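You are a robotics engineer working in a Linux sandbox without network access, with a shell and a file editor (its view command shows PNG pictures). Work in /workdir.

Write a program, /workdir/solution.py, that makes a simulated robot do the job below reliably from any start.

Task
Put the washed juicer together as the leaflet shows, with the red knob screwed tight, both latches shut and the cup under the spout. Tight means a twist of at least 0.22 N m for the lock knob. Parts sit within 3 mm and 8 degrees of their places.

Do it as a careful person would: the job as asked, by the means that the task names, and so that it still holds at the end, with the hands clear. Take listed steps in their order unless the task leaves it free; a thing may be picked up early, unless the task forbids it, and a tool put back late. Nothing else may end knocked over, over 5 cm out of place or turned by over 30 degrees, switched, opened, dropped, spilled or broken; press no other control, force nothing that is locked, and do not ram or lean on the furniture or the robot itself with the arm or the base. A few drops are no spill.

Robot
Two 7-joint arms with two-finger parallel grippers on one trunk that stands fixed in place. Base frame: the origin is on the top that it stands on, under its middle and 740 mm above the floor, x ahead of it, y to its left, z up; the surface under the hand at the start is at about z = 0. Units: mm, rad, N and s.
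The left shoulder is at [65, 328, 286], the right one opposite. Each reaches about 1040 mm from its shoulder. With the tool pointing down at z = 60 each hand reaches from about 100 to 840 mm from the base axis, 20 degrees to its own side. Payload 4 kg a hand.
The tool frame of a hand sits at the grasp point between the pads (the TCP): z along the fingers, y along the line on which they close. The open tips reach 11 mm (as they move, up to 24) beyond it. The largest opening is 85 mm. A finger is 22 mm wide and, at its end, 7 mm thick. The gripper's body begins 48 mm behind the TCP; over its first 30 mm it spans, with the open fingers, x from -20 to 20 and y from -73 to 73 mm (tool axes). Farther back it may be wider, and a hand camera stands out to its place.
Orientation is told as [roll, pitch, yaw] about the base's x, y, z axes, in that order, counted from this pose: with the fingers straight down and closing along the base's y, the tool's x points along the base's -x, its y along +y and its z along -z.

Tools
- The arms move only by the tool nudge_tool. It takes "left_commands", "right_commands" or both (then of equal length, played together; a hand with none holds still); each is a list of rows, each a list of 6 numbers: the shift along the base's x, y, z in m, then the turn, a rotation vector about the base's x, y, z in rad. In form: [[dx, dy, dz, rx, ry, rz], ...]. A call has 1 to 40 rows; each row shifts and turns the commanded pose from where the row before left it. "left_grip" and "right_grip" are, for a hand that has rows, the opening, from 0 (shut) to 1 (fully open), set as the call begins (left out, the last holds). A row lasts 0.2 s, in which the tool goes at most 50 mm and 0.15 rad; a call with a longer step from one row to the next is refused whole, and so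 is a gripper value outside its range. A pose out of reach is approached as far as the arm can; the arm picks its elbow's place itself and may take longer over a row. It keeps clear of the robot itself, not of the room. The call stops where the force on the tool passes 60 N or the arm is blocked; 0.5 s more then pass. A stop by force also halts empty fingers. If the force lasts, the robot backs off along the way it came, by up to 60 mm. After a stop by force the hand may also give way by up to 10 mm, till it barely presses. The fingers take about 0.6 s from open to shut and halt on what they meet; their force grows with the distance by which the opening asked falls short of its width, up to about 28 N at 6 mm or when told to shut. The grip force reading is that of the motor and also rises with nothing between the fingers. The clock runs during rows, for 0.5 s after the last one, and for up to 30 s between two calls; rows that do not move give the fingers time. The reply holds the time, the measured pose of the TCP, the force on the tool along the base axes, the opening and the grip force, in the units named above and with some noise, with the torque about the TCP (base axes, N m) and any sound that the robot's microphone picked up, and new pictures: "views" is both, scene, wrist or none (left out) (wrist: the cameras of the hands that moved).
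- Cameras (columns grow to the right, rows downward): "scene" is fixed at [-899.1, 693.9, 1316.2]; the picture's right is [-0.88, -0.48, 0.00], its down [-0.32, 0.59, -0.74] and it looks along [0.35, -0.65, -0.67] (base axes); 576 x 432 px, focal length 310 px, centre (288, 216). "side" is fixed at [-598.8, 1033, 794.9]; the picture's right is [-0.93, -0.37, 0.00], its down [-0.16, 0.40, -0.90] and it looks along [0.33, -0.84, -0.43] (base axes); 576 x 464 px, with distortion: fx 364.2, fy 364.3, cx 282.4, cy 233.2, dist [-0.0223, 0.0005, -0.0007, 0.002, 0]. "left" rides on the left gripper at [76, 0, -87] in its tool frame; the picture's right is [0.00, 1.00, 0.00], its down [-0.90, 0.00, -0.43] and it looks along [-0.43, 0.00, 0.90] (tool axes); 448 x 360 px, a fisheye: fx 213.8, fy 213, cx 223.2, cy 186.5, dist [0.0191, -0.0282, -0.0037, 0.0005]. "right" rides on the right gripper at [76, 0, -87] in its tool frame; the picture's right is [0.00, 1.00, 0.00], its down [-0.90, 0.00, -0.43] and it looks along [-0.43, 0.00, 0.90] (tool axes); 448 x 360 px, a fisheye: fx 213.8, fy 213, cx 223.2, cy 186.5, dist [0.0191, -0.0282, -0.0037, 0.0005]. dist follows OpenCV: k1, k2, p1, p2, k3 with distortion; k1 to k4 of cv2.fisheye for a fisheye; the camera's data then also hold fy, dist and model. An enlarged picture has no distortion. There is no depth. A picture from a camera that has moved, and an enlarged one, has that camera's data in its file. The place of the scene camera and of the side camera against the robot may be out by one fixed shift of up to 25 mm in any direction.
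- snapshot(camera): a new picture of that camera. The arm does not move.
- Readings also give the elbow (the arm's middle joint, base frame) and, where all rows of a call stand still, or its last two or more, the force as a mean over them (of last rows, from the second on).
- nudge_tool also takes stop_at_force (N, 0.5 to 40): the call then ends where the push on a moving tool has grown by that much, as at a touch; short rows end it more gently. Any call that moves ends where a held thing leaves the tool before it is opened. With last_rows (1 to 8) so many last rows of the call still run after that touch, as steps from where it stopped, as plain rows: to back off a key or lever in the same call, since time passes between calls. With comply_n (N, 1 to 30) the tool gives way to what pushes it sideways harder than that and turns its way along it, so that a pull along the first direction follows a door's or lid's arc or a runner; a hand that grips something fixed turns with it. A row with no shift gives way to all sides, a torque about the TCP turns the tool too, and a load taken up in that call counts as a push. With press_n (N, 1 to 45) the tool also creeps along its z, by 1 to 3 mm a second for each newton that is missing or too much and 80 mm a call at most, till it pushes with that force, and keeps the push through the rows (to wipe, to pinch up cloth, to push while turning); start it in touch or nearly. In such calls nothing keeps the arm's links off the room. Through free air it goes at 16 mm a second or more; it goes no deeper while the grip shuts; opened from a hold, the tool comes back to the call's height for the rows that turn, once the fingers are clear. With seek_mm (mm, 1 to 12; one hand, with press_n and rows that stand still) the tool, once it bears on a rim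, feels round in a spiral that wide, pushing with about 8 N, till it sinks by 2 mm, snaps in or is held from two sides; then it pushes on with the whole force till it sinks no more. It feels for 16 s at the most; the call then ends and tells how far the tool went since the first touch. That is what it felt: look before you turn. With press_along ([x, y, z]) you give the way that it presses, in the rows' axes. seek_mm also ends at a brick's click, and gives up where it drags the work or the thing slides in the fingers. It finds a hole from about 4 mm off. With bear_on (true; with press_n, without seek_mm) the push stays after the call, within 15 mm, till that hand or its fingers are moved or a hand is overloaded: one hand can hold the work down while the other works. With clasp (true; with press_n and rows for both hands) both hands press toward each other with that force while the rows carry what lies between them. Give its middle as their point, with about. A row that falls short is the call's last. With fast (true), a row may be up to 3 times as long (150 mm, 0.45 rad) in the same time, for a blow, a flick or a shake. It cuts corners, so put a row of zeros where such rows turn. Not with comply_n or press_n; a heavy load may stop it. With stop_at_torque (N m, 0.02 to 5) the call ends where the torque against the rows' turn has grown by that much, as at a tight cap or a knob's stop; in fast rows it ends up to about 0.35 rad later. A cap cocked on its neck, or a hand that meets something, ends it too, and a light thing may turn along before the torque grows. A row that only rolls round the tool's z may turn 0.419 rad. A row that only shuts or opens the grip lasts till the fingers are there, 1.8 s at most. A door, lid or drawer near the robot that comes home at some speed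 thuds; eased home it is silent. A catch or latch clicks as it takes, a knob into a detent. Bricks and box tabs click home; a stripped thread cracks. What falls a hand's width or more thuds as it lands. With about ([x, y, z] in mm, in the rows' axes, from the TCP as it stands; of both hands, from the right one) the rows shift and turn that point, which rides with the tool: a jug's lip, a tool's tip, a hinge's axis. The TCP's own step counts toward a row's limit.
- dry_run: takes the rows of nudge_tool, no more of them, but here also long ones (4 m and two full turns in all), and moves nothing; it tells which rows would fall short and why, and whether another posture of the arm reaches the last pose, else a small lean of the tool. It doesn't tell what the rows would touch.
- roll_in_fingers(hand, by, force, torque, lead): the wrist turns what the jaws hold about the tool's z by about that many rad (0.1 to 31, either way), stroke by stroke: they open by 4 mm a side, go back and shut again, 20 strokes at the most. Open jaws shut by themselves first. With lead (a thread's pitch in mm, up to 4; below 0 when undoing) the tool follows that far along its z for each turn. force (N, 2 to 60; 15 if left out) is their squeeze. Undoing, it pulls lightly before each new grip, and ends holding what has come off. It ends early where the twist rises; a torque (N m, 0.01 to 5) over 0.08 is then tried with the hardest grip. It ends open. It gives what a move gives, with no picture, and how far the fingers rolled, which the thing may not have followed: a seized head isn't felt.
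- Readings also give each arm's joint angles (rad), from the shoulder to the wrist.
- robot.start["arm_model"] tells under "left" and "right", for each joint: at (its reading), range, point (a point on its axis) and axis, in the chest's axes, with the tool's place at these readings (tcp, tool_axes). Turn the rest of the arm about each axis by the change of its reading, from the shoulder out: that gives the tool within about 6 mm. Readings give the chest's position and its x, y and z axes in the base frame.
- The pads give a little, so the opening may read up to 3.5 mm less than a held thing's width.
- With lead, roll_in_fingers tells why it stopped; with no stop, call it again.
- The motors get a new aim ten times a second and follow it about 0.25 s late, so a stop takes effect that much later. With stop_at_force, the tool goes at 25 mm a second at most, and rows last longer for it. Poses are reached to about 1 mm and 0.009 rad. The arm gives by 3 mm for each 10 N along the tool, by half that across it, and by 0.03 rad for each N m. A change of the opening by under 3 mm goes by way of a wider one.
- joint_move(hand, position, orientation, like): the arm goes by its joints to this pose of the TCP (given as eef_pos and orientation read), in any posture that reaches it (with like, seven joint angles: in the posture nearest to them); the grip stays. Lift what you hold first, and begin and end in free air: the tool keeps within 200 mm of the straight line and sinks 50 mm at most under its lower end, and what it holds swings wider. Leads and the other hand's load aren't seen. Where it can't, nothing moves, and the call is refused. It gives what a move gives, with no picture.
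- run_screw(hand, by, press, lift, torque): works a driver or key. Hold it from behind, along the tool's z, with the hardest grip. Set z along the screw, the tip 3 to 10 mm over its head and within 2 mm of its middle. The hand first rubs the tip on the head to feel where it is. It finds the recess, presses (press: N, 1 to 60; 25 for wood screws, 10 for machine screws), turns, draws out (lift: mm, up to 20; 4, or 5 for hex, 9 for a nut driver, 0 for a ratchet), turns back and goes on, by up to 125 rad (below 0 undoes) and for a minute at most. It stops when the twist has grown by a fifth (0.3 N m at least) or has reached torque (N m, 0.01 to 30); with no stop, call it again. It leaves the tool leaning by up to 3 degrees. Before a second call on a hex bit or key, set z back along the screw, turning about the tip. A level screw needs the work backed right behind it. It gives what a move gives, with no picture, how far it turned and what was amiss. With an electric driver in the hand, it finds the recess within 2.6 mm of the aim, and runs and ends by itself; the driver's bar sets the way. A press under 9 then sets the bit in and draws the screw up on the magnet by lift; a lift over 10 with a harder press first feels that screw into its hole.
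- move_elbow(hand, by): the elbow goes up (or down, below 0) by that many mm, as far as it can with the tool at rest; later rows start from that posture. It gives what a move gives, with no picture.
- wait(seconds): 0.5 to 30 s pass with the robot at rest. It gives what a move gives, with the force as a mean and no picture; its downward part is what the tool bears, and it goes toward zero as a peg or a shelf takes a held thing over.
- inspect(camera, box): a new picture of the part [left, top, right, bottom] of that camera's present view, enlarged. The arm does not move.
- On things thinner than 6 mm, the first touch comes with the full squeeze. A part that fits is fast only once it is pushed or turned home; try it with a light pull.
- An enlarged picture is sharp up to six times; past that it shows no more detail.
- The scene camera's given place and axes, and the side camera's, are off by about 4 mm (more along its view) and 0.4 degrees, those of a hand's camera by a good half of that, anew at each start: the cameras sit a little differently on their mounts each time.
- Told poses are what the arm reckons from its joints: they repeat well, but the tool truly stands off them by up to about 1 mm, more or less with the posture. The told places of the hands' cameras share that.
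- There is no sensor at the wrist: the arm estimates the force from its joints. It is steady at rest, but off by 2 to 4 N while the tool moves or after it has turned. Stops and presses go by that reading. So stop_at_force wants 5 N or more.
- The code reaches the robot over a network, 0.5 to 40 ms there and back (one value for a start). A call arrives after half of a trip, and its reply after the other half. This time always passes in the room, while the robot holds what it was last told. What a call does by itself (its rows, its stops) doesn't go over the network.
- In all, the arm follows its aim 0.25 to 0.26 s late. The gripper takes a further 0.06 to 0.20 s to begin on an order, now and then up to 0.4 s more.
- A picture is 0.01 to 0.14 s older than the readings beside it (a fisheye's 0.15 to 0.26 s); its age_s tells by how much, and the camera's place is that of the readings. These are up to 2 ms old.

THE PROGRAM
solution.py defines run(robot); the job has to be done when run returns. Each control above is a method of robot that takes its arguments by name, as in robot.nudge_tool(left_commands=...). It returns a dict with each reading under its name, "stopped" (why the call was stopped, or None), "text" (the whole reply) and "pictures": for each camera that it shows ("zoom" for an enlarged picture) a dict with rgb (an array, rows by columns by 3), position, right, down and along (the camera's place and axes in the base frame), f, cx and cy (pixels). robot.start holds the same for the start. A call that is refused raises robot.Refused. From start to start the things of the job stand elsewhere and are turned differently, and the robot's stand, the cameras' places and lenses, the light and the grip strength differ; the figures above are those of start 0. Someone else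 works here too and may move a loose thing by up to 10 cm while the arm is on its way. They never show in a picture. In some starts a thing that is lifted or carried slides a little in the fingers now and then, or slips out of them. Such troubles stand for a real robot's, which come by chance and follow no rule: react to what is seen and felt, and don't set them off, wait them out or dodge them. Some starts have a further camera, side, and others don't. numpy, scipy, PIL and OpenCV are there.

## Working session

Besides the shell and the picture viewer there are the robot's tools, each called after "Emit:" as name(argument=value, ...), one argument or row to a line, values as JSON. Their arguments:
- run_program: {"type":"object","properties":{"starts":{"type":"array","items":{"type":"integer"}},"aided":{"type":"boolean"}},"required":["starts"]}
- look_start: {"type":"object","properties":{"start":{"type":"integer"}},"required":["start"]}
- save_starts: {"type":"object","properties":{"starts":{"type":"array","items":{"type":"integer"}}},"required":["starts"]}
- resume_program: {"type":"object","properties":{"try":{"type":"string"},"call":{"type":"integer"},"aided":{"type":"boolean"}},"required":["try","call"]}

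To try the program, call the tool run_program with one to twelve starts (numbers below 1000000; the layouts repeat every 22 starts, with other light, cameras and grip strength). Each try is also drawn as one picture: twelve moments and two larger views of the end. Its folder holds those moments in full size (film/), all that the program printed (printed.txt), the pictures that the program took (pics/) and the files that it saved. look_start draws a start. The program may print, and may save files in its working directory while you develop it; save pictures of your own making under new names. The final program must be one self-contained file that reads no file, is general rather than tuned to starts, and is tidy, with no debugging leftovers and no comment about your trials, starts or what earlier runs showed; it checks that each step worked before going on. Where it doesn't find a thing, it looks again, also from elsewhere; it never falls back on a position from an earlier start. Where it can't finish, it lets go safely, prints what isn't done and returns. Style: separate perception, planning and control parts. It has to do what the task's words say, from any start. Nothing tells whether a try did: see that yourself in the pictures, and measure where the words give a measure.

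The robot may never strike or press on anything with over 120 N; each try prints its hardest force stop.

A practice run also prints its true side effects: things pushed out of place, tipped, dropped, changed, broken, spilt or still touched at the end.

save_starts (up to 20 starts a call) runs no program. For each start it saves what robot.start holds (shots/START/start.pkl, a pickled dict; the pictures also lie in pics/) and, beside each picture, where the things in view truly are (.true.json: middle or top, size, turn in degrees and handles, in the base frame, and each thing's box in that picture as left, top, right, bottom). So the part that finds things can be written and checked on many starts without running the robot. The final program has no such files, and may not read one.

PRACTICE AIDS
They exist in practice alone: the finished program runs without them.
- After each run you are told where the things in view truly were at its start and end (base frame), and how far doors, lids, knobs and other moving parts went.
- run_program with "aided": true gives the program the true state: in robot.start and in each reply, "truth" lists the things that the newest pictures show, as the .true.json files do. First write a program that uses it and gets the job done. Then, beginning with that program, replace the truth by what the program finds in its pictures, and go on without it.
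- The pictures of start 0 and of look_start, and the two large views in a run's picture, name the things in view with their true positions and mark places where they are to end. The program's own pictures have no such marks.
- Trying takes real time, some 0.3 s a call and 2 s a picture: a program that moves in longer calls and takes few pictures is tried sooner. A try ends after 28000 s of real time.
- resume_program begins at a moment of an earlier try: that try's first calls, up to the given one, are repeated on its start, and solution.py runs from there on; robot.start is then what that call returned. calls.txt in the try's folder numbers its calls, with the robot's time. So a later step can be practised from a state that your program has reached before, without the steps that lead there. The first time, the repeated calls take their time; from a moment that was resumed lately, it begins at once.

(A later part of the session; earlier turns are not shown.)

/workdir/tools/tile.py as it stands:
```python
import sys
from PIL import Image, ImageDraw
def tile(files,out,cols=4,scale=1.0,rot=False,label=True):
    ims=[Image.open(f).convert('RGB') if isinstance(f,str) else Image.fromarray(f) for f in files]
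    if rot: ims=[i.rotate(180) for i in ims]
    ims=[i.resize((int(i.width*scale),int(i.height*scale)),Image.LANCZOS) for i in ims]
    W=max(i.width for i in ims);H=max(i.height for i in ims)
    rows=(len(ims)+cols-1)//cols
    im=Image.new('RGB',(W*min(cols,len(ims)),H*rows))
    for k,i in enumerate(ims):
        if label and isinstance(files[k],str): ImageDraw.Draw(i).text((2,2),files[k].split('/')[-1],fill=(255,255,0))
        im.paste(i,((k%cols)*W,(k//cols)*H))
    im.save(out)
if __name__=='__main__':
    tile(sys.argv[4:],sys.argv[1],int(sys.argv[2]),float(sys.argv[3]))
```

```bash
cd /workdir; grep -v "^TRUTH" runs/027_start129/log.txt | sed -n '/plan spout tip right 49/,/not at its seat/p' | cut -c1-260; ls runs/027_start129/fits | sed -n 30,60p; cat tools/fits.py; cat tools/hooks.py
```

```text
[180 t304 c101] plan spout tip right 49 [ 0.  0. 95.] [ 0.18  0.   28.66] [ 0.17  0.   -0.98] 25 [[ -2.99 -30.85  60.  ]  [ -2.99 -30.86   0.  ]] 41 True
      . 181 t314.7 joint_move {'hand': 'right', 'position': [159.84, -1.54, 200.1], 'orientation': [-0.0, 0.14, -1.46], 'like': [1.22, 0.14, 0.0, 2.1, -0.09, 0.78, 0.52]} p[160.1  -1.1 200.2] F[ 2.  -2.1 -0.2] T[0.19 0.06 0.12] w18.8/0.1 q[ 1.19  0.14 -0.03  2
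      . 182 t317.0 joint_move {'hand': 'right', 'position': [62.77, 111.13, 123.66], 'orientation': [0.0, 0.17, -0.62], 'like': [1.01, 0.57, -0.65, 1.9, 0.29, 0.69, 0.75]} p[ 62.6 111.6 123.3] F[ 1.4  0.  -0.2] T[-0.02  0.44  0.08] w18.8/0.1 q[ 1.01  0.59 -0.6
      . 183 t318.1 nudge_tool {'right_commands': '1rows sum[0.0, 0.0, 0.0, 0.0, 0.0, 0.0]', 'right_grip': 0.58} p[ 62.6 111.5 123.2] F[ 2.3 -0.7 -0.5] T[0.08 0.55 0.04] w48.8/0.1 q[ 1.01  0.59 -0.64  1.88  0.31  0.69  0.74] {"right joints allow a turn about th
      . 184 t318.1 inspect {'camera': 'right', 'box': [89, 32, 357, 308]}  
[184 t318 c102] revisit pusher #30 at[163.67  22.08   0.  ] s0.67 n52 err[-0.33  0.08  0.  ] yaw0.0 tilt0.0/0 age0
      . 185 t318.1 inspect {'camera': 'right', 'box': [190, 157, 255, 221]}  
[185 t318 c102] twins [295, 180]
[185 t318 c102] sight spout tip #32 at[ 66.35 115.33   0.62] s0.99 n259 err[-0.65  0.34  0.12] yaw0.5 tilt0.0/0 age0
      . 186 t319.8 nudge_tool {'right_commands': '4rows sum[3.6, 3.94, -55.91, -0.0, -0.0, -0.0]'} p[ 66.3 115.1  67.4] F[ 0.7 -0.4  0.6] T[0.09 0.24 0.14] w48.8/0.0 q[ 1.06  0.69 -0.56  1.92  0.38  0.55  0.7 ] {"right joints allow a turn about the tool's z of
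      . 187 t319.8 inspect {'camera': 'right', 'box': [189, 175, 256, 241]}  
[187 t320 c102] twins [339, 171]
[187 t320 c102] sight spout tip #34 at[ 66.2  115.11   0.13] s0.93 n334 err[-0.79  0.1  -0.37] yaw0.5 tilt0.0/0 age0
      . 188 t322.6 nudge_tool {'right_commands': '9rows sum[-0.24, 0.11, -38.61, -0.0, -0.0, -0.0]', 'stop_at_force': 10} p[ 65.9 115.   29.1] F[0.8 0.9 1.4] T[-0.29  0.08  0.  ] w48.8/0.1 q[ 1.11  0.76 -0.5   1.94  0.43  0.45  0.67] {"right joints allow a tur
      . 189 t324.0 nudge_tool {'right_commands': '1rows sum[0.0, 0.0, 0.0, 0.0, 0.0, 0.0]', 'right_grip': 0.0} p[ 65.8 115.2  29.4] F[0.1 0.7 0.9] T[-0.2   0.04 -0.1 ] w25.2/40.9 q[ 1.12  0.76 -0.49  1.94  0.43  0.46  0.67] {"right joints allow a turn about th
[189 t324 c102] shut 25.200 25 40.900
      . 190 t325.9 nudge_tool {'right_commands': '7rows sum[0.26, 0.01, 94.39, 0.01, 0.0, -0.0]'} p[ 66.4 115.1 123.5] F[-0.1  0.7 -1.1] T[-0.16 -0.08 -0.26] w25.2/40.6 q[ 1.    0.59 -0.65  1.88  0.31  0.69  0.73] {"right joints allow a turn about the tool's z
      . 191 t325.9 inspect {'camera': 'right', 'box': [179, 188, 265, 273]}  
[191 t326 c103] load spout tip #35 at[ 66.21 115.35  95.1 ] s0.97 n199 err[-0.68  0.22  0.6 ] yaw-0.2 tilt0.8/1 age0 slid [ 0.14 -0.01 -0.24] [0.11 0.57 0.16] 25.200
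      . 192 t330.3 joint_move {'hand': 'right', 'position': [235.8, -236.17, 190.93], 'orientation': [0.0, 0.0, -2.98], 'like': [0.49, -0.1, -0.0, 2.37, 0.0, 0.86, -0.33]} p[ 236.1 -236.5  190.4] F[0.8 1.  1.5] T[-0.34 -0.25 -0.16] w24.8/40.9 q[ 0.46 -0.09 -0.
      . 193 t334.7 joint_move {'hand': 'right', 'position': [365.28, -437.5, 190.93], 'orientation': [0.0, 0.16, 1.48], 'like': [-0.18, 0.18, 0.0, 2.09, 0.22, 0.87, -1.62]} p[ 365.4 -437.6  190.5] F[0.4 1.  1.7] T[-0.23 -0.17 -0.17] w24.8/40.5 q[-0.13  0.18  0
      . 194 t334.7 inspect {'camera': 'right', 'box': [179, 187, 265, 273]}  
[194 t335 c103] load spout tip #36 at[ 364.95 -436.72  162.14] s0.99 n205 err[-1.01  0.27  0.64] yaw-0.4 tilt0.2/0 age0 slid [-0.59  0.45 -0.4 ] [-0.08  0.57  0.18] 24.800
      . 195 t334.7 inspect {'camera': 'right', 'box': [147, 141, 344, 340]}  
      . 196 t334.7 inspect {'camera': 'right', 'box': [172, 182, 273, 282]}  
[196 t335 c105] assembly motor unit #37 at[ 378.66 -307.     -0.14] s0.65 n340 err[-0.39 -1.36 -0.15] yaw0.4 tilt0.1/0 age0
[196 t335 c105] mate bowl #37 at[ 378.81 -307.15   94.85] s0.53 n183 err[ 0.41 -1.66 -0.66] yaw1.0 tilt0.1/0 age0
[196 t335 c105] aim 2.809 0.008
      . 197 t337.2 nudge_tool {'right_commands': '1rows sum[2.07, -1.89, 0.1, -0.0, -0.0, 0.01]'} p[ 367.2 -439.4  190.7] F[0.7 0.4 1.3] T[-0.15 -0.1  -0.14] w24.8/40.8 q[-0.13  0.18  0.07  2.09  0.2   0.86 -1.59] {"right joints allow a turn about the tool's z
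      . 198 t340.5 nudge_tool {'right_commands': '14rows sum[0.27, -0.1, -60.1, -0.0, -0.0, 0.01]', 'stop_at_force': 12} p[ 367.3 -438.8  130.6] F[-0.2 -0.7  0.9] T[ 0.16 -0.03  0.02] w24.8/40.8 q[-0.15  0.31  0.04  2.19  0.25  0.64 -1.66] {"right joints allow
      . 199 t341.2 nudge_tool {'right_commands': '1rows sum[0.17, -0.7, 0.0, -0.0, -0.0, -0.0]', 'stop_at_force': 12} p[ 367.9 -439.6  131.6] F[-0.1  0.6 -1.7] T[-0.11  0.06 -0.07] w24.8/41.5 q[-0.16  0.3   0.04  2.19  0.25  0.65 -1.66] {"right joints allow a 
      . 200 t341.9 nudge_tool {'right_commands': '1rows sum[-0.43, 0.1, -1.0, -0.0, -0.0, -0.0]', 'stop_at_force': 12} p[ 367.  -440.3  130.5] F[ 1.5  0.9 -0.7] T[-0.11  0.24  0.08] w24.8/40.9 q[-0.16  0.31  0.04  2.19  0.25  0.64 -1.65] {"right joints allow a
      . 201 t343.9 nudge_tool {'right_commands': '13rows sum[3.65, 33.65, 0.1, -0.0, -0.0, -0.0]', 'stop_at_force': 10} p[ 368.1 -427.8  131. ] F[-2.1 -1.7  0.9] T[ 0.04 -0.26 -0.02] w24.8/40.6 q[-0.12  0.3   0.04  2.19  0.25  0.65 -1.69] {'stopped': "stopped 
[201 t344 c105] in spout tip #37 at[ 367.7  -426.93  102.63] s0.00 n0 err[-0.29  0.07  1.13] yaw0.2 tilt0.1/0 age0 [ -2.36 -19.16   0.4 ] [-2.1 -1.7  0.9] stopped in row 8 (right hand): the force on the tool changed by as much as was asked; the commanded pose 
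      . 202 t345.5 nudge_tool {'right_commands': '5rows sum[0.0, 0.0, 0.0, 0.0, 0.0, 0.0]', 'press_n': 12.0, 'press_along': [0.1, 1.0, -0.0]} p[ 368.  -427.5  131.1] F[ -4.6 -12.8   3.7] T[ 0.12 -0.23  0.08] w24.8/40.8 q[-0.11  0.3   0.04  2.19  0.26  0.65 -1.
[202 t346 c105] pressed spout tip #37 at[ 367.53 -426.79  102.73] s0.00 n0 err[-0.43  0.28  1.23] yaw-0.1 tilt0.3/0 age0 [ -2.46 -18.86   0.5 ] [ -4.6 -12.8   3.7]  
      . 203 t348.2 nudge_tool {'right_commands': '11rows sum[-0.53, -11.99, 59.5, 0.0, 0.0, 0.0]'} p[ 368.  -434.5  189.5] F[-2.4 -2.5 -0.3] T[ 0.18 -0.47  0.02] w24.8/41.4 q[-0.14  0.18  0.04  2.09  0.21  0.85 -1.61] {"right joints allow a turn about the tool
      . 204 t348.2 inspect {'camera': 'right', 'box': [180, 189, 266, 274]}  
[204 t348 c105] load spout tip #38 at[ 367.85 -433.76  160.64] s0.99 n192 err[-0.17  0.25  1.14] yaw0.4 tilt0.1/0 age0 slid [-0.59  0.26  0.1 ] [-0.02  0.52  0.11] 24.800
      . 205 t348.2 inspect {'camera': 'right', 'box': [146, 139, 346, 340]}  
      . 206 t348.2 inspect {'camera': 'right', 'box': [172, 178, 274, 280]}  
[206 t348 c106] assembly motor unit #39 at[ 378.58 -307.42   -0.24] s0.66 n368 err[-0.38 -1.9  -0.26] yaw0.5 tilt0.1/0 age0
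[206 t348 c107] mate bowl #39 at[ 379.01 -307.63   94.76] s0.58 n177 err[ 0.78 -2.61 -0.76] yaw0.7 tilt0.1/0 age0
[206 t348 c107] aim 5.695 0.006
      . 207 t350.7 nudge_tool {'right_commands': '1rows sum[0.65, -5.47, 1.46, 0.0, 0.0, 0.01]'} p[ 369.  -440.4  191.3] F[-0.8 -2.  -0.3] T[ 0.18 -0.16  0.02] w24.8/40.9 q[-0.15  0.18  0.04  2.09  0.21  0.86 -1.58] {"right joints allow a turn about the tool's
      . 208 t350.7 inspect {'camera': 'right', 'box': [180, 188, 265, 274]}  
[208 t351 c107] load spout tip #40 at[ 368.7  -439.45  162.53] s0.99 n201 err[-0.3   0.56  1.03] yaw0.4 tilt0.1/0 age0 slid [-0.78  0.39 -0.02] [-0.1   0.66  0.13] 24.800
      . 209 t350.7 inspect {'camera': 'right', 'box': [148, 142, 345, 340]}  
      . 210 t350.7 inspect {'camera': 'right', 'box': [173, 183, 273, 282]}  
[210 t351 c108] assembly motor unit #41 at[ 378.67 -307.38    0.04] s0.68 n324 err[-0.37 -1.68  0.05] yaw0.4 tilt0.0/0 age0
[210 t351 c108] mate bowl #41 at[ 378.69 -307.47   95.03] s0.57 n171 err[ 0.36 -2.19 -0.49] yaw0.4 tilt0.0/0 age0
[210 t351 c108] aim 1.239 0.001
      . 211 t353.2 nudge_tool {'right_commands': '1rows sum[-1.16, 0.42, -0.06, 0.0, 0.0, -0.0]'} p[ 367.5 -440.   191.5] F[-0.5 -1.3  1.2] T[ 0.22 -0.15 -0.01] w24.8/40.5 q[-0.15  0.18  0.04  2.09  0.21  0.86 -1.59] {"right joints allow a turn about the tool'
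      . 212 t356.5 nudge_tool {'right_commands': '14rows sum[0.34, 0.02, -60.26, 0.0, 0.0, -0.0]', 'stop_at_force': 12} p[ 367.4 -440.   131.2] F[-1.2 -0.3  0.2] T[ 0.09 -0.2   0.  ] w24.8/40.7 q[-0.14  0.3   0.07  2.19  0.24  0.64 -1.64] {"right joints allow 
      . 213 t359.6 nudge_tool {'right_commands': '13rows sum[3.62, 32.87, 0.04, 0.0, -0.0, 0.0]', 'stop_at_force': 10} p[ 370.2 -407.9  131.2] F[-3.6 -2.6  0.1] T[ 0.03 -0.03 -0.02] w24.8/40.6 q[-0.05  0.3   0.05  2.19  0.24  0.66 -1.74] {"right joints allow a
[213 t360 c108] in spout tip #41 at[ 369.85 -406.89  102.43] s0.00 n0 err[-0.14  0.1   0.93] yaw-0.3 tilt0.1/0 age0 [-0.63  1.23 -0.04] [-3.6 -2.6  0.1]  
      . 214 t361.1 nudge_tool {'right_commands': '5rows sum[0.0, 0.0, 0.0, 0.0, 0.0, 0.0]', 'press_n': 12.0, 'press_along': [0.1, 1.0, -0.0]} p[ 370.3 -407.   131.2] F[ -3.6 -10.3   0.4] T[-0.09 -0.02 -0.1 ] w24.8/41.5 q[-0.04  0.3   0.06  2.19  0.25  0.66 -1.
[214 t361 c108] pressed spout tip #41 at[ 369.94 -406.16  102.43] s0.00 n0 err[-0.04 -0.1   0.93] yaw0.3 tilt0.3/0 age0 [-0.53  2.13 -0.04] [ -3.6 -10.3   0.4]  
      . 215 t362.7 nudge_tool {'right_commands': '5rows sum[0.0, 0.0, 0.0, 0.0, 0.0, 0.0]', 'press_n': 12.0, 'press_along': [0.1, 1.0, -0.0]} p[ 370.3 -407.   131.1] F[ -4.1 -10.    0.8] T[-0.15 -0.08 -0.09] w24.8/40.7 q[-0.04  0.3   0.06  2.19  0.25  0.66 -1.
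[215 t363 c108] pressed spout tip #41 at[ 369.94 -406.16  102.33] s0.00 n0 err[-0.04 -0.1   0.83] yaw0.3 tilt0.3/0 age0 [-0.53  2.13 -0.14] [ -4.1 -10.    0.8]  
      . 216 t364.0 nudge_tool {'right_commands': '1rows sum[0.0, 0.0, 0.0, 0.0, 0.0, 0.0]', 'right_grip': 0.48} p[ 370.3 -407.1  131.1] F[ 0.   0.1 -0.6] T[-0.16 -0.09 -0.02] w41.2/0.1 q[-0.04  0.3   0.06  2.19  0.25  0.66 -1.75] {"right joints allow a turn ab
      . 217 t365.3 nudge_tool {'right_commands': '4rows sum[0.08, 1.0, 25.92, 0.0, 0.0, 0.0]'} p[ 371.9 -401.9  157.2] F[ 0.4  0.8 -0.7] T[-0.26  0.02 -0.1 ] w41.2/0.0 q[-0.04  0.24  0.04  2.15  0.22  0.75 -1.73] {"right joints allow a turn about the tool's z 
      . 218 t366.4 nudge_tool {'right_commands': '3rows sum[-1.52, -4.2, 44.82, -0.01, 0.01, -0.01]'} p[ 370.4 -406.1  202.6] F[-1.   2.3 -2.1] T[-0.42 -0.17 -0.01] w41.2/0.0 q[-0.04  0.16  0.05  2.07  0.19  0.92 -1.68] {"right joints allow a turn about the to
      . 219 t366.4 inspect {'camera': 'right', 'box': [146, 129, 346, 332]}  
      . 220 t366.4 inspect {'camera': 'right', 'box': [191, 162, 255, 226]}  
[220 t366 c110] assembly motor unit #42 at[ 378.38 -305.93   -0.08] s0.43 n668 err[-0.84 -0.02 -0.1 ] yaw0.2 tilt0.1/0 age0
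[220 t366 c110] check spout tip #43 at[ 367.25 -406.38  102.78] s0.95 n365 err[-1.17 -0.42  1.18] yaw0.3 tilt7.3/1 age0 [ 0.06 -2.53  0.31] 0.959 0.127
      . 221 t369.3 nudge_tool {'right_commands': '3rows sum[0.47, -0.54, -26.39, -0.01, 0.12, 0.0]'} p[ 370.7 -406.6  175.7] F[-0.2  0.4 -0.4] T[-0.21 -0.02  0.03] w41.2/0.1 q[-0.03  0.29  0.05  2.01  0.21  0.97 -1.7 ] {"right joints allow a turn about the too
      . 222 t371.8 nudge_tool {'right_commands': '10rows sum[0.17, -0.04, -44.49, 0.0, -0.0, -0.0]', 'stop_at_force': 10} p[ 370.8 -406.3  131.4] F[ 0.3  1.3 -0.6] T[-0.21  0.23  0.11] w41.2/0.1 q[-0.02  0.38  0.06  2.08  0.22  0.82 -1.72] {"right joints allow
      . 223 t372.7 nudge_tool {'right_commands': '1rows sum[0.0, 0.0, 0.0, 0.0, 0.0, 0.0]', 'right_grip': 0.0} p[ 370.8 -406.3  131.4] F[ 0.7  0.  -0.4] T[-0.02  0.3   0.08] w25.2/40.6 q[-0.02  0.38  0.06  2.08  0.22  0.82 -1.72] {"right joints allow a turn ab
[223 t373 c110] shut 25.200 25 40.600
      . 224 t375.8 nudge_tool {'right_commands': '13rows sum[-3.29, -32.87, 59.74, 0.0, 0.0, 0.0]'} p[ 367.4 -439.3  192.1] F[-1.2 -0.3 -2.1] T[ 0.03  0.02 -0.05] w25.2/41.0 q[-0.1   0.26  0.08  1.99  0.2   1.   -1.58] {"right joints allow a turn about the too
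      . 225 t375.8 inspect {'camera': 'right', 'box': [179, 188, 265, 273]}  
[225 t376 c110] load spout tip #44 at[ 363.21 -438.67  163.9 ] s0.98 n207 err[-0.1   0.11  1.28] yaw-0.2 tilt7.8/8 age0 slid [ 0.1   0.35 -0.13] [-0.8  -0.73  0.27] 25.200
      . 226 t375.8 inspect {'camera': 'right', 'box': [141, 143, 337, 342]}  
      . 227 t375.8 inspect {'camera': 'right', 'box': [165, 185, 264, 284]}  
[227 t376 c112] assembly motor unit #45 at[ 378.34 -307.23   -0.08] s0.66 n315 err[-0.64 -1.62 -0.07] yaw0.5 tilt0.1/0 age0
[227 t376 c112] mate bowl #45 at[ 378.29 -307.4    94.92] s0.47 n196 err[-0.06 -2.07 -0.61] yaw0.3 tilt0.1/0 age0
[227 t376 c112] aim 1.339 0.137
      . 228 t378.7 nudge_tool {'right_commands': '3rows sum[-0.09, 0.25, -1.31, -0.02, -0.14, 0.01]'} p[ 367.6 -438.9  190.2] F[ 0.2  0.9 -1.3] T[-0.17 -0.01 -0.06] w25.2/40.6 q[-0.09  0.18  0.09  2.1   0.23  0.85 -1.63] {"right joints allow a turn about the t
      . 229 t378.7 inspect {'camera': 'right', 'box': [180, 188, 266, 274]}  
[229 t379 c112] load spout tip #46 at[ 367.16 -438.97  161.53] s0.99 n206 err[-0.74  0.06  0.03] yaw0.3 tilt0.5/0 age0 slid [0.2  0.21 0.04] [-0.9  -0.72  0.23] 25.200
      . 230 t378.7 inspect {'camera': 'right', 'box': [147, 141, 346, 341]}  
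      . 231 t378.7 inspect {'camera': 'right', 'box': [173, 184, 273, 284]}  
[231 t379 c113] assembly motor unit #47 at[ 378.59 -307.1    -0.11] s0.68 n303 err[-0.46 -1.44 -0.12] yaw0.4 tilt0.1/0 age0
[231 t379 c114] mate bowl #47 at[ 378.78 -307.3    94.88] s0.55 n166 err[ 0.44 -2.03 -0.68] yaw0.3 tilt0.1/0 age0
[231 t379 c114] aim 0.683 0.008
      . 232 t383.6 nudge_tool {'right_commands': '13rows sum[0.21, 0.07, -59.35, 0.0, -0.01, 0.0]', 'stop_at_force': 12} p[ 367.4 -439.1  130.7] F[-0.7 -0.1 -0.2] T[0.05 0.02 0.14] w25.2/40.7 q[-0.08  0.29  0.11  2.21  0.27  0.61 -1.68] {"right joints allow a 
      . 233 t384.3 nudge_tool {'right_commands': '1rows sum[0.41, 0.27, 0.15, -0.0, 0.01, 0.0]', 'stop_at_force': 12} p[ 368.4 -438.8  131.7] F[-0.7 -0.7  1.3] T[ 0.12 -0.15 -0.11] w25.2/40.4 q[-0.09  0.3   0.1   2.2   0.26  0.62 -1.66] {"right joints allow a 
      . 234 t385.0 nudge_tool {'right_commands': '1rows sum[-0.59, -0.03, -0.85, -0.0, -0.0, -0.01]', 'stop_at_force': 12} p[ 367.5 -438.6  130.9] F[ 0.4 -1.  -1. ] T[0.15 0.11 0.01] w25.2/41.6 q[-0.07  0.3   0.11  2.21  0.27  0.62 -1.69] {"right joints allow 
      . 235 t387.9 nudge_tool {'right_commands': '12rows sum[3.49, 32.62, -0.05, 0.0, 0.0, 0.0]', 'stop_at_force': 10} p[ 370.  -406.2  131.2] F[-3.1 -0.4  2. ] T[-0.17 -0.16  0.05] w25.2/40.8 q[ 0.02  0.3   0.1   2.2   0.27  0.65 -1.78] {"right joints allow a
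[235 t388 c114] in spout tip #47 at[ 369.65 -406.19  102.53] s0.00 n0 err[-0.29 -0.19  1.03] yaw0.1 tilt0.3/0 age0 [-0.8   1.77  0.36] [-3.1 -0.4  2. ]  
      . 236 t389.4 nudge_tool {'right_commands': '5rows sum[0.0, 0.0, 0.0, 0.0, 0.0, 0.0]', 'press_n': 12.0, 'press_along': [0.1, 1.0, -0.0]} p[ 369.8 -405.9  131.2] F[ -3.5 -11.1   3.4] T[-0.18 -0.16  0.06] w25.2/40.5 q[ 0.03  0.3   0.1   2.2   0.27  0.65 -1.
[236 t389 c114] pressed spout tip #47 at[ 369.41 -406.03  102.53] s0.00 n0 err[-0.51  0.03  1.03] yaw-0.1 tilt0.4/0 age0 [-1.    2.07  0.36] [ -3.5 -11.1   3.4]  
      . 237 t391.0 nudge_tool {'right_commands': '1rows sum[0.0, 0.0, 0.0, 0.0, 0.0, 0.0]', 'right_grip': 0.48} p[ 369.8 -406.   131.2] F[ 0.6  0.1 -0.1] T[0.02 0.01 0.09] w41.2/0.0 q[ 0.03  0.3   0.1   2.2   0.27  0.65 -1.8 ] {"right joints allow a turn about
      . 238 t392.3 nudge_tool {'right_commands': '4rows sum[0.04, 1.16, 25.89, 0.0, 0.0, 0.0]'} p[ 371.4 -400.2  157.2] F[ 1.7  1.2 -1.1] T[-0.22  0.15 -0.09] w41.2/0.0 q[ 0.03  0.24  0.09  2.17  0.25  0.74 -1.77] {"right joints allow a turn about the tool's z
      . 239 t393.4 nudge_tool {'right_commands': '3rows sum[-1.56, -4.64, 44.89, -0.01, 0.01, -0.01]'} p[ 369.1 -404.5  200.9] F[ 0.7  1.7 -1.3] T[-0.21  0.01 -0.09] w41.2/0.0 q[ 0.03  0.15  0.09  2.09  0.23  0.9  -1.73] {"right joints allow a turn about the t
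      . 240 t393.4 inspect {'camera': 'right', 'box': [145, 128, 348, 333]}  
      . 241 t393.4 inspect {'camera': 'right', 'box': [191, 164, 255, 228]}  
[241 t393 c115] assembly motor unit #48 at[ 379.45 -307.66    0.25] s0.42 n641 err[ 0.22 -1.57  0.29] yaw-0.2 tilt0.1/0 age0
[241 t393 c116] check spout tip #49 at[ 370.59 -408.5   102.61] s0.22 n365 err[ 0.45 -2.21  1.11] yaw-1.6 tilt1.4/4 age0 [ 0.15  0.   -0.06] 0.210 0.036
[241 t393 c116] MISHAP the spout tip is not at its seat
014.pkl
014a.png
015.pkl
015a.png
015b.png
016.pkl
016a.png
016b.png
017.pkl
017a.png
017b.png
018.pkl
018a.png
019.pkl
019a.png
019b.png
020.pkl
020a.png
021.pkl
021a.png
021b.png
022.pkl
022a.png
022b.png
023.pkl
023a.png
023b.png
024.pkl
024a.png
025.pkl
025a.png
import sys,glob; sys.path.insert(0,'/workdir/tools')
from tile import tile
# fits.py cols scale RUN:n,n RUN:n ...
F=[]
for a in sys.argv[3:]:
    r,ns=a.split(':'); d=glob.glob(f'/workdir/runs/{r}')[0]
    for n in ns.split(','):
        k=''.join(c for c in n if c.isdigit()); F+=sorted(glob.glob(f'{d}/fits/{int(k):03d}{n[len(k):] or "?"}.png'))
tile(F,'/workdir/view/a.png',int(sys.argv[1]),float(sys.argv[2]))
# ---- dev hooks
import sys, time, pickle, json, glob, traceback, re, resource
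cv2.setNumThreads(1)
np.set_printoptions(precision=2, suppress=True, linewidth=200)
NAMES={'juicer motor unit':(MOTOR,(-28,36.5)),'juice bowl':(BOWL,(-18,40)),'pulp drawer':(DRAWER,(0,13)),'tasting cup':(CUP,(0,0)),'lock knob':(KNOB,(0,0)),'drive coupling':(COUPLING,(0,0)),'mesh basket':(BASKET,(0,0)),'food pusher':(PUSHER,(0,0)),'seal collar':(COLLAR,(0,0)),'feed dish':(DISH,(0,0)),'spout tip':(TIP,(0,0)),'juicer cover':(COVER,(0,40))}
TRUE_NAME={p.name:(n,o) for n,(p,o) in NAMES.items()}
class DEV: truth={}; log=None; calls=0; clock=0; n=0; job=None
class Proxy:
    def __init__(s,r):
        s._r=r; s.start=dict(r.start); s.Refused=r.Refused; s._see(r.start)
        if 'left' not in (s.start.get('pictures') or {}) or 'right' not in s.start['pictures']:
            s.start['pictures']={h:r.snapshot(camera=h)['pictures'][h] for h in HANDS}
            old=pickle.load(open(f'/workdir/shots/{start_number()%22}/start.pkl','rb'))
            for k in old:
                if k not in s.start: s.start[k]=old[k]; print('lacks',k)
    def _see(s,r):
        for t in r.get('truth',[]): DEV.truth[t['name']]=dict(t,call=DEV.calls)
        DEV.clock=r.get('clock',DEV.clock)
    def __getattr__(s,n):
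        def f(**k):
            a={x:(f'{len(v)}rows sum{np.round(np.sum(v,0)*[1e3,1e3,1e3,1,1,1],2).tolist()}' if x.endswith('commands') else np.round(v,2).tolist() if not isinstance(v,str) else v) for x,v in k.items()}
            try: r=getattr(s._r,n)(**k)
            except s.Refused as e:
                DEV.calls+=1; DEV.log.write(f'      . {DEV.calls} {n} {a} REFUSED {e}\n'); raise
            DEV.calls+=1; s._see(r)
            h=k.get('hand') or ('left' if 'left_commands' in k else 'right')
            extra={x:v for x,v in r.items() if x not in('text','pictures','truth','clock') and not x.startswith(('left_','right_','chest')) and v is not None}
            rd='' if h+'_eef_pos' not in r else f"p{np.array(r[h+'_eef_pos'])} F{np.array(r[h+'_contact_force'])} T{np.array(r[h+'_ft_torque'])} w{r[h+'_width']}/{r[h+'_grip_force']} q{np.array(r[h+'_joint angles'])}"
            if n=='inspect': extra=''
            DEV.log.write(f'      . {DEV.calls} t{DEV.clock} {n} {a} {rd} {extra}\n'); DEV.log.flush()
            return r
        return f
def true_err(part,pose):
    n,off=TRUE_NAME.get(part.name,(0,0)); t=DEV.truth.get(n)
    if t is None: return ''
    c=apply(pose,(-off[0],-off[1],t['size'][2]/2)); y=wrap(yaw_of(pose)-math.radians(t['yaw']),part.period) if part.period else 0
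    return f"err{c-t['centre']} yaw{math.degrees(y):.1f} tilt{math.degrees(tilt_of(pose)):.1f}/{t['tilt']} age{DEV.calls-t['call']}"
def note(*w):
    if w[0]=='revisit' and not w[2].points: return
    out=[]; part=None
    for x in w:
        if isinstance(x,Part): part=x; out.append(x.name)
        elif isinstance(x,Finding) and x.pose is None: out.append('-')
        elif isinstance(x,Finding): out.append(f"#{DEV.n} at{x.pose[:3,3]} s{x.score:.2f} n{x.points} {true_err(part,x.pose) if part else ''}")
        elif isinstance(x,float): out.append(f'{x:.3f}')
        else: out.append(str(x).replace('\n',' '))
    DEV.log.write(f'[{DEV.calls} t{DEV.clock:.0f} c{time.process_time():.0f}] '+' '.join(out)+'\n'); DEV.log.flush()
def overlay(v,shape,pose,others):
    im=v.rgb.copy(); t=Trace(v,shape,pose,others)
    if len(t):
        for p,s in zip(t.drawn(pose)[1],t.support(pose)): im[int(round(p[1])),int(round(p[0]))]=(0,255,255) if s>.5 else (255,0,255)
    return im
def pack(v): return dict(png=cv2.imencode('.png',v.rgb)[1],f=v.f,cx=v.centre[0],cy=v.centre[1],told=v.told,mount=v.mount.copy(),blockers=v.blockers.astype(np.float32))
_locate=locate
def locate(views,shape,pose,span,swing,loose,others=None,about=None,enough=SURE):
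    r=_locate(views,shape,pose,span,swing,loose,others,about,enough)
    if sys._getframe(2).f_code.co_name in('<listcomp>','recognise') or sys._getframe(1).f_code.co_name=='locate_held': return r
    return keep(r,views,shape,pose,others,span,swing,loose,about)
_held=locate_held
def locate_held(view,part,pose,tool): return keep(_held(view,part,pose,tool),[view],part.shape,pose,None,about=tool)
_seated=locate_seated
def locate_seated(views,part,seat,others): return keep(_seated(views,part,seat,others),views,part.shape,seat,others)
_scan=Lookout.scan
def scan(self,st):
    V=_scan(self,st); pickle.dump(dict(views=[pack(v) for v in V],truth=DEV.truth,things={n:p for n,(s,p) in self.scene.things.items()},assembly=self.scene.assembly),open(f'scan{DEV.calls:04d}.pkl','wb')); return V
Lookout.scan=scan
def keep(r,views,shape,pose,others,span=0,swing=0,loose=None,about=None):
    DEV.n+=1
    os.makedirs('fits',exist_ok=True)
    name=[p.name for p in PARTS+(MOTOR,) if p.shape is shape]
    pickle.dump(dict(views=[pack(v) for v in views],shape=name[0] if name else vars(shape),pose=pose,span=span,swing=swing,loose=loose,others=None if others is None else others.astype(np.float32),about=about,result=tuple(r),truth=DEV.truth,
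        caller=sys._getframe(1).f_code.co_name,things={n:p for n,(s,p) in DEV.job.scene.things.items()},tools={n:(h.tool,h.width) for n,h in DEV.job.arms.hands.items()}),open(f'fits/{DEV.n:03d}.pkl','wb'))
    for k,v in enumerate(views): cv2.imwrite(f'fits/{DEV.n:03d}{"abcdefgh"[k%8]}.png',overlay(v,shape,r.pose,others)[...,::-1])
    return r
def tpose(t,off=(0,0)): return upright(*t['centre'][:2],0,math.radians(t['yaw']))@shift(*off)
def saved_truth(s):
    T={}
    for f in glob.glob(f'/workdir/shots/{s}/pics/*.true.json'):
        for t in json.load(open(f))['things']: T[t['name']]=t
    return T
def start_number(): return int(os.getcwd().split('start')[-1].split('_')[0])
def report():
    T=DEV.truth
    if 'juicer motor unit' not in T: return
    DEV.log.write('TRUTH '+json.dumps(T)+'\n')
def dev_run(robot,body):
    DEV.log=open('log.txt','w'); robot=Proxy(robot); t0=time.time()
    try:
        DEV.job=job=Job(robot); body(job)
    except Exception as e:
        DEV.log.write(traceback.format_exc()); print('EXC',repr(e)[:150])
    try: report()
    except Exception as e: print('report',repr(e))
    print(f'clock {DEV.clock:.0f} real {time.time()-t0:.0f} cpu {time.process_time():.0f} mem {resource.getrusage(0).ru_maxrss>>10}')
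```

```bash
cd /workdir; cat src/c_models.py
```

```text
from b_shapes import *

# ======================================================================================
# Models: the gripper, the fixed surroundings and the parts of the juicer
# ======================================================================================

FULL_OPENING = 85.0
PAD_HALF_WIDTH = 11.0


def finger_reach(opening):
    """How far the fingertips stand beyond the TCP."""
    return math.sqrt(57.15 ** 2 - (opening / 2 - 5.5) ** 2) - 32.6


@functools.lru_cache(maxsize=None)
def hand_boxes(opening):
    """The half of the hand on the tool's +y side, as poses and half sizes of boxes."""
    half, tip = opening / 2, finger_reach(opening)
    elbow = (55 + 7 * min(opening / 40, 1), -67 - 24 * opening / FULL_OPENING)

    def block(x, y, z):
        return shift(*np.mean([x, y, z], 1)), np.ptp([x, y, z], axis=1) / 2

    def link(a, b, half_width, half_thickness):
        along = np.subtract(b, a)
        pose = shift(0, *np.add(a, b) / 2) @ turn(x=-math.atan2(*along))
        return pose, (half_width, half_thickness, np.linalg.norm(along) / 2 + half_thickness / 2)

    boxes = [block((-11, 11), (half, half + 7), (tip - 38, tip)),
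             block((-7.5, 7.5), (half + 7, half + 13), (tip - 42, tip - 6.5)),
             link((half + 6, tip - 43), (half + 27, tip - 50), 14, 6),
             link((13, -81), (half + 7.6, tip - 46), 19, 6.5),
             link((half + 25.5, tip - 50), elbow, 13.5, 7),
             link((30, -100), elbow, 13, 9),
             block((-17, 17), (0, 30), (-70, -49)),
             block((-30, 30), (0, 42), (-100, -70)),
             block((-40, 40), (0, 42), (-135, -100)),
             block((-55, -30), (0, 16), (-126, -85)),
             block((35, 102), (0, 17), (-135, -83)),
             block((30, 86), (0, 47), (-180, -131)),
             block((-46, 46), (0, 46), (-355, -131))]
    return np.array([pose for pose, _ in boxes]), np.array([size for _, size in boxes], float)


@functools.lru_cache(maxsize=None)
def hand_shape(opening, boxes=None, margin=0.0):
    """The hand in the tool's frame, or only so many of its boxes from the fingertips on."""
    mirror = np.diag([1.0, -1, 1, 1])
    return functools.reduce(Shape.__add__, (Shape.box(*np.outer(size + margin, (-1, 1))).moved(side @ pose @ side)
                                            for pose, size in list(zip(*hand_boxes(opening)))[:boxes]
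                                            for side in (np.eye(4), mirror)))


MAST = (Shape.lathe([(51, 0), (51, 62)]) + Shape.box((-110, 72), (-28, 28), (60, 107))
        + Shape.lathe([(19, 100), (19, 800)]))
ARM_FOOT = Shape.lathe([(48, 0), (48, 200), (62, 250), (62, 345)]) + Shape.box((-72, 0), (-38, 38), (0, 95))
TABLE_FRONT = -110.0

Grasp = collections.namedtuple("Grasp", "tool width spare cost fits", defaults=[True])
LEANS = np.radians([0, 10, -10, 20, -20, 30, -30, 42, -42])
ALL_ROUND = np.radians(np.arange(0, 360, 15))


def pinches(centre, closing, width, bite, floor, spare=26.0, cost=0.0, leans=LEANS, along=-UP):
    """Grasps that close on `centre`, with the tips up to `bite` beyond it and never below `floor`.

    The part's own shape lets the fingers open by `spare` more than its `width`.
    """
    out = []
    for side, lean in itertools.product((1, -1), leans):
        lean *= side
        aside = np.clip(lean * 17, -6, 6) if centre[2] - floor < bite + 4 else 0.0
        depth = min(bite, (centre[2] - floor - (PAD_HALF_WIDTH - abs(aside)) * abs(math.sin(lean))) / math.cos(lean))
        tool = tool_frame(centre, along, side * np.asarray(closing, float)) @ turn(y=lean)
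        tool = tool @ shift(aside, 0, depth - finger_reach(width))
        out.append(Grasp(tool, width, min(spare, FULL_OPENING - width), cost + (lean / 0.45) ** 2))
    return out


def across(height, width, bite, floor, angles=ALL_ROUND[:12], **more):
    """Grasps across the axis of a part that stands on it."""
    return [g for a in angles for g in pinches((0, 0, height), polar(1, a), width, bite, floor, **more)]


def makeshift(grasps):
    """The grasps, marked as good for moving the part on the table but not for fitting it."""
    return [grasp._replace(fits=False) for grasp in grasps]


def waist(height, width, bite, angles=ALL_ROUND[:12]):
    """Ways to pinch a round part across its axis, each as a centre, a closing line, a width and a bite."""
    return [((0, 0, height), polar(1, a), width, bite) for a in angles]


Rest = collections.namedtuple("Rest", "pose shape period")


def rests_of(shape, period):
    """The ways in which a shape can stay on the table: upright, and as it lies once it has tipped over."""
    weight, rests = shape.centre_of_weight(), [Rest(np.eye(4), shape, period)]
    for quarter in range(1 if period < math.pi else 4):
        tilts = rot(np.outer(np.radians(np.arange(200)), polar(1, (quarter + 1) * math.pi / 2)))
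        height = ((weight - shape.triangles.reshape(-1, 3)) @ tilts[:, 2].T).max(0)
        for k in range(40, 170 if quarter else 181):
            if height[k] == height[k - 15:k + 16].min() < min(height[k - 15:k].max(), height[k:k + 16].max()) - 0.5:
                pose = frame(UP * height[k], tilts[k]) @ shift(*-weight)
                rests.append(Rest(pose, shape.moved(pose), period if k == 180 else 2 * math.pi))
    return rests


GREY, GREEN, RED, ORANGE = (0.005, 0.02), (-0.11, 0.15), (0.33, 0.02), (0.32, 0.1)


class Part:
    """A loose part. Its origin is at the middle of its foot; `seat` is its place in the frame of its `mate`.

    period: the turn after which it fits again, 0 for a round part
    hover, mouth: from how high it comes to its seat, and how far from home it begins to fit closely
    thread: how far it goes in by screwing
    play: how far it may stay out of its seat along x, y and z if it is not home
    push: the force that presses it home
    squeeze: by how much the fingers close past its width
    waists: where it can be pinched when it has fallen over (see `waist`)
    twins: turns about its middle after which it looks nearly the same
    key: the few edges that tell how it is turned, if it looks round otherwise (see `Shape.showing`)
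    tint, badge: its colour (see View.tint), and the shape of a green mark on its top
    """

    def __init__(self, name, shape, grasps=(), mate=None, seat=(0, 0, 0), period=2 * math.pi, hover=0.0, mouth=0.0,
                 thread=0.0, play=(0.8, 0.8, 5), push=12.0, squeeze=FULL_OPENING, waists=(), twins=(), key=None,
                 tint=GREY, badge=None):
        self.name, self.shape, self.grasps, self.mate = name, shape, list(grasps), mate
        self.seat, self.period, self.hover, self.mouth, self.thread = shift(*seat), period, hover, mouth, thread
        self.play, self.push, self.squeeze, self.tint, self.badge = np.array(play, float), push, squeeze, tint, badge
        corners = shape.triangles.reshape(-1, 3)
        self.middle = (corners.min(0) + corners.max(0)) / 2
        self.radius = np.linalg.norm(corners - self.middle, axis=1).max()
        self.height = corners[:, 2].max()
        self.box = self.middle + CUBE_CORNERS * (corners.max(0) - self.middle)
        self.waists, self.rests, self.key = waists, rests_of(shape, period), key and shape.showing(key)
        self.twins = [shift(*self.middle) @ twin @ shift(*-self.middle) for twin in twins]

    def look_alikes(self, pose, upset=False):
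        """The pose and those that look nearly the same: upright or resting likewise, or all if the part may be `upset`."""
        return [pose] + [other for other in (pose @ twin for twin in self.twins)
                         if upset or is_upright(other) or np.allclose(other[2], pose[2], atol=0.1)]

    def turns(self):
        """The turns about its axis that leave it looking the same."""
        return np.arange(0, 2 * math.pi - 0.01, self.period) if self.period else ALL_ROUND


def motor_shape():
    def wall(radius):
        corner = polar(radius, np.linspace(-math.acos(42 / radius), 0, 9))[:, :2] - (0, 80)
        return np.vstack([corner, stadium(radius, 80)[:SIDES // 2 + 1], corner[::-1] * (-1, 1)])

    deck = Shape.prism(np.vstack([wall(69.5), [(-42, -80), (42, -80)]]), 9, 95).showing(
        lambda x, y, z: (np.abs(x) < 42.1) & (y < -79))
    shaft = Shape.loft([ring(hexagon(12), 112), ring(hexagon(12), 128.4), ring(hexagon(9.6), 130)])
    return (deck + Shape.prism(np.vstack([wall(72), wall(69.5)[::-1]]), 5, 100).showing(lambda x, y, z: z > 6)
            + Shape.lathe([(72, 5), (72, 9)], 80).showing(lambda x, y, z: (z < 6) | ((np.abs(x) < 42) & (y < 0)))
            + Shape.lathe([(20, 94), (20, 112.7), (18, 114.7)]) + shaft + Shape.lathe([(3.9, 125), (3.9, 143), (2.9, 144)])
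            + Shape.lathe([(36, 0), (36, 11), (33, 11), (33, 8)]).moved(shift(COASTER))
            + Shape.box((-88, 88), (-87, -49), (43, 57)).plain() + Shape.box((-14, 14), (60, 79), (28, 52)).plain())


def bowl_shape():
    wall = Shape.lathe([(68, 0), (68, 8), (72, 8), (72, 45), (69.8, 45), (69.8, 6.3), (65, 6.3), (65, 0)], 80, hollow=True)
    well = Shape.lathe([(58.7, 0), (58.7, 20.5), (56, 20.5), (56, 3), (20.9, 3), (20.9, 0)], hollow=True)
    spout = Shape.lathe([(11, 71), (11, 84.5), (8, 84.5), (8, 107), (7, 108)]).moved(shift(z=20) @ turn(y=math.pi / 2))
    return (wall.showing(lambda x, y, z: (z > 7) | (np.hypot(x, y - np.clip(y, -80, 0)) > 66))
            + well.showing(lambda x, y, z: (z > 2) | (np.hypot(x, y) < 30))
            + Shape.box((-30, 30), (-131.8, -85), (2.9, 3)).showing(lambda x, y, z: z > 2.95)
            + spout.showing(lambda x, y, z: x > 72) + Shape.lathe([(66, 0.5), (66, 1.5)], 80).plain())


def cover_shape():
    dome = [(54.5 + 17.5 * math.cos(a), 15 + 24.5 * math.sin(a)) for a in np.linspace(0, 1.5, 7)]
    chute = Shape.lathe([(29.1, 32), (29.1, 64), (26.5, 64), (26.5, 80), (23.4, 80), (23.4, 32)], hollow=True, clear=True)
    lug = Shape.box((69.3, 80), (-80, -56), (6, 15.5))
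    return (Shape.lathe([(67, 0), (67, 5.9), (71.9, 6)] + dome, 80, clear=True, smooth=True)
            + chute.showing(lambda x, y, z: (z > 33) | (np.hypot(x, y) < 25)) + lug + lug.moved(shift(-149.3)))


def cup_shape():
    rim = [(28.35 + 1.17 * math.cos(a), 79.5 + 1.17 * math.sin(a)) for a in np.linspace(-1.57, 4.19, 12)]
    floor = Shape.lathe([(23, 2.9), (23, 3)], clear=True).showing(lambda x, y, z: z > 2.95)
    return Shape.lathe([(23.1, 0), (28.5, 79)], clear=True, smooth=True) + floor + Shape.lathe(rim, hollow=True, smooth=True)


def drawer_shape():
    outer, inner = rounded(39.45, 31.7, 4.6), rounded(36.95, 29.2, 2.1)
    return (Shape.loft([ring(outer, 1.9), ring(outer, 78.3), ring(inner, 78.3), ring(inner, 3)], clear=True)
            + Shape.prism(inner, 0, 1.9, clear=True).plain() + Shape.pebble((0, -44.2, 48.4), (23.3, 26.4, 15.8), 2.5))


def coupling_shape():
    flange, outer, top, hole = stadium(19.6), *(hexagon(flats, SIDES) for flats in (24.2, 21.6, 13))
    return Shape.loft([ring(flange, 0), ring(flange, 4), ring(outer, 4), ring(outer, 14.5), ring(top, 16),
                       ring(hole, 16), ring(hole, 0)], hollow=True)


def basket_shape():
    profile = [(31.5, 0), (31.5, 2), (51.4, 34), (54.4, 34), (54.4, 38), (50.4, 38), (50.4, 34), (30, 3), (18.1, 3), (18.1, 12)]
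    hole = hexagon(25.5, SIDES)
    return Shape.loft([ring(stadium(r), z) for r, z in profile] + [ring(hole, 12), ring(hole, 0)], hollow=True)


def tip_shape():
    outlet, bore = (Shape.lathe([(radius, -0.01), (radius, 1)]).showing(lambda x, y, z: z < 0) for radius in (4.9, 8.35))
    return (Shape.pebble((0, 0, 12.6), (33, 25, 25.2), 4.3) + ARROW + outlet.moved(shift(7.9))
            + bore.moved(shift(-16.5, 0, 12.6) @ turn(y=math.pi / 2)))


def knob_shape():
    return Shape.lathe([(4.27, 16), (4.27, 1), (5.3, 0), (12.9, 0), (13.9, 1), (13.9, 21), (12.9, 22), (5.1, 22), (5.1, 21.5)])


COASTER = 107.0
HEX = math.pi / 3
X, Y = np.eye(3)[:2]
FLIP = turn(y=math.pi)
ARROW = Shape.prism([(-5, -4.75), (7.9, 0), (-5, 4.75)], 24, 25.21).showing(lambda x, y, z: z > 25)
MOTOR = Part("motor unit", motor_shape())
DRAWER = Part("pulp drawer", drawer_shape(),
              pinches((0, -51, 48), (1, 0, 0), 24, 7, 20, leans=np.radians([20, 30, 42, 55]))
              + pinches((0, -30.7, 68), (0, 1, 0), 2.5, 10, 57.5, cost=0.2)
              + across(70, 64, 12, 58, angles=[math.pi / 2], cost=0.2)
              + [g for side in (1, -1) for g in pinches((38.5 * side, 0, 68), (1, 0, 0), 2.5, 12, 50, cost=0.4)],
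              MOTOR, (0, -112.6, 9.7), hover=100, play=(1.5, 5, 0.5), push=8, tint=GREEN,
              twins=[turn(y=k * math.pi / 2) for k in (1, 2, 3)],
              waists=[((x, 0, 14), Y, 64, 10) for x in (-26, 0, 26)] + [((0, 18, z), X, 79.6, 10) for z in (20, 58)]
              + [((0, -50, 48), X, 24, 8)])
CUP = Part("cup", cup_shape(), across(72, 55.4, 12, 50), MOTOR, (COASTER, 0, 8), period=0, hover=110, mouth=6,
           play=(4, 4, 0.5), push=0, squeeze=2.8, waists=waist(30, 49.5, 9) + waist(14, 47.5, 9), tint=None)
BOWL = Part("bowl", bowl_shape(),
            pinches((0, -57.3, 13), (0, 1, 0), 3, 9, 5) + pinches((-70.9, -40, 33), (1, 0, 0), 2.5, 14, 12, 13, cost=1.5),
            MOTOR, (0, 0, 95), hover=65, mouth=21, waists=[((0, -51.4, 1.5), Y, 67, 8)], tint=GREEN)
TIP = Part("spout tip", tip_shape(),
           pinches((0, 0, 12.6), (0, 1, 0), 25, 9, 3) + pinches((0, 0, 12.6), (1, 0, 0), 33, 9, 3, cost=0.2)
           + makeshift(across(12.6, 37.8, 9, 3, angles=np.radians([34, -34, 46, -46]), cost=3)),
           BOWL, (101, 0, 7.5), hover=60, mouth=24, play=(5, 0.8, 0.8), badge=ARROW,
           waists=[((0, 0, 12.6), closing, width, 4) for closing, width in ((X, 33), (Y, 25), (UP, 25.2))],
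           twins=[turn(z=end) @ turn(x=k * math.pi / 2) for end in (math.pi, 0) for k in range(4) if end or k])
COLLAR = Part("seal collar", Shape.lathe([(28, 0), (28, 9), (25.1, 15), (20.7, 15), (20.7, 1.5), (22.2, 0)], hollow=True),
              across(6, 56, 5, 1.8), MOTOR, (0, 0, 98), period=0, hover=62, mouth=18, waists=waist(4, 56, 4),
              twins=[FLIP], tint=ORANGE)
COUPLING = Part("coupling", coupling_shape(), across(10, 24.2, 5, 5.5, angles=np.arange(3) * HEX),
                MOTOR, (0, 0, 114), period=HEX, hover=45, mouth=16, waists=waist(2, 39.2, 4))
BASKET = Part("basket", basket_shape(), across(8, 36.2, 4, 4.5, spare=5.5, leans=LEANS[:5], cost=-2)
              + makeshift(g for a in ALL_ROUND for g in pinches(polar(50.5, a, 32), polar(1, a, -0.66), 5, 16, 8, cost=4,
                                                                along=-polar(0.66, a, 1), leans=LEANS[:5])),
              COUPLING, (0, 0, 4), period=HEX, hover=42, mouth=13, push=0, waists=waist(1, 63, 1.5),
              key=lambda x, y, z: np.hypot(x, y) < 16)
KNOB = Part("lock knob", knob_shape(),
            across(13, 28, 9, 3, leans=LEANS[:1]) + makeshift(across(13, 28, 9, 3, leans=LEANS[1:])),
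            MOTOR, (0, 0, 130), period=0, hover=42, mouth=7, thread=7.5, push=5, waists=waist(8, 28, 5), twins=[FLIP],
            tint=RED)
COVER = Part("cover", cover_shape(), across(54, 58.2, 9, 43, angles=np.radians([75, 90, 105])),
             BOWL, (0, 0, 39), hover=42, mouth=8, tint=None)
DISH = Part("feed dish", Shape.lathe([(30.6, 0), (30.6, 11), (52, 14.4), (55.1, 30), (52.5, 30), (49.8, 18),
                                      (27.3, 15.4), (27.3, 0)], hollow=True),
            [g for a in ALL_ROUND for g in pinches(polar(52.7, a, 25), polar(1, a, -0.2), 2.6, 6, 19.5,
                                                   along=-polar(0.2, a, 1), leans=LEANS[:7])],
            COVER, (0, 0, 64), period=0, hover=34, mouth=17, push=0, waists=waist(5, 61.2, 4), tint=GREEN)
PUSHER = Part("pusher", Shape.lathe([(19.5, 0), (22.1, 3), (22.1, 52), (28.9, 52), (28.9, 56.8), (14, 56.8), (14, 83), (11, 86)]),
              across(71, 28, 10, 59), COVER, (0, 0, 28), period=0, hover=85, mouth=56, push=8,
              waists=waist(32, 44.2, 8) + waist(14, 44.2, 8))
PARTS = (DRAWER, CUP, BOWL, TIP, COLLAR, COUPLING, BASKET, KNOB, COVER, DISH, PUSHER)
LEAFLET = Part("leaflet", Shape.prism([(-96.5, 0), (96.5, 0), (96.5, 265)], -210, 210)
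               .moved(frame(rotation=[[0, 0, 1], [1, 0, 0], [0, 1, 0]]))
               .showing(lambda x, y, z: np.abs(z - (y + 96.5) * 265 / 193) < 1), tint=None)

LATCH = (Shape.box((-0.3, 3.3), (-12.6, 12.6), (0, 104)) + Shape.pebble((-2.6, 0, 105.7), (13.2, 26, 9), 1.5)
         + Shape.pebble((7, 0, 107), (8, 26, 6.2), 1.5))
LATCH_HEAD = (10.8, 0, 109)
LATCH_OPEN = math.radians(30)


def latch_pose(side, angle):
    """The latch on the motor unit's +x (side 1) or -x side (side -1), standing off by `angle`."""
    return shift(0, -68, 50) @ turn(z=0 if side > 0 else math.pi) @ shift(83) @ turn(y=angle)
```

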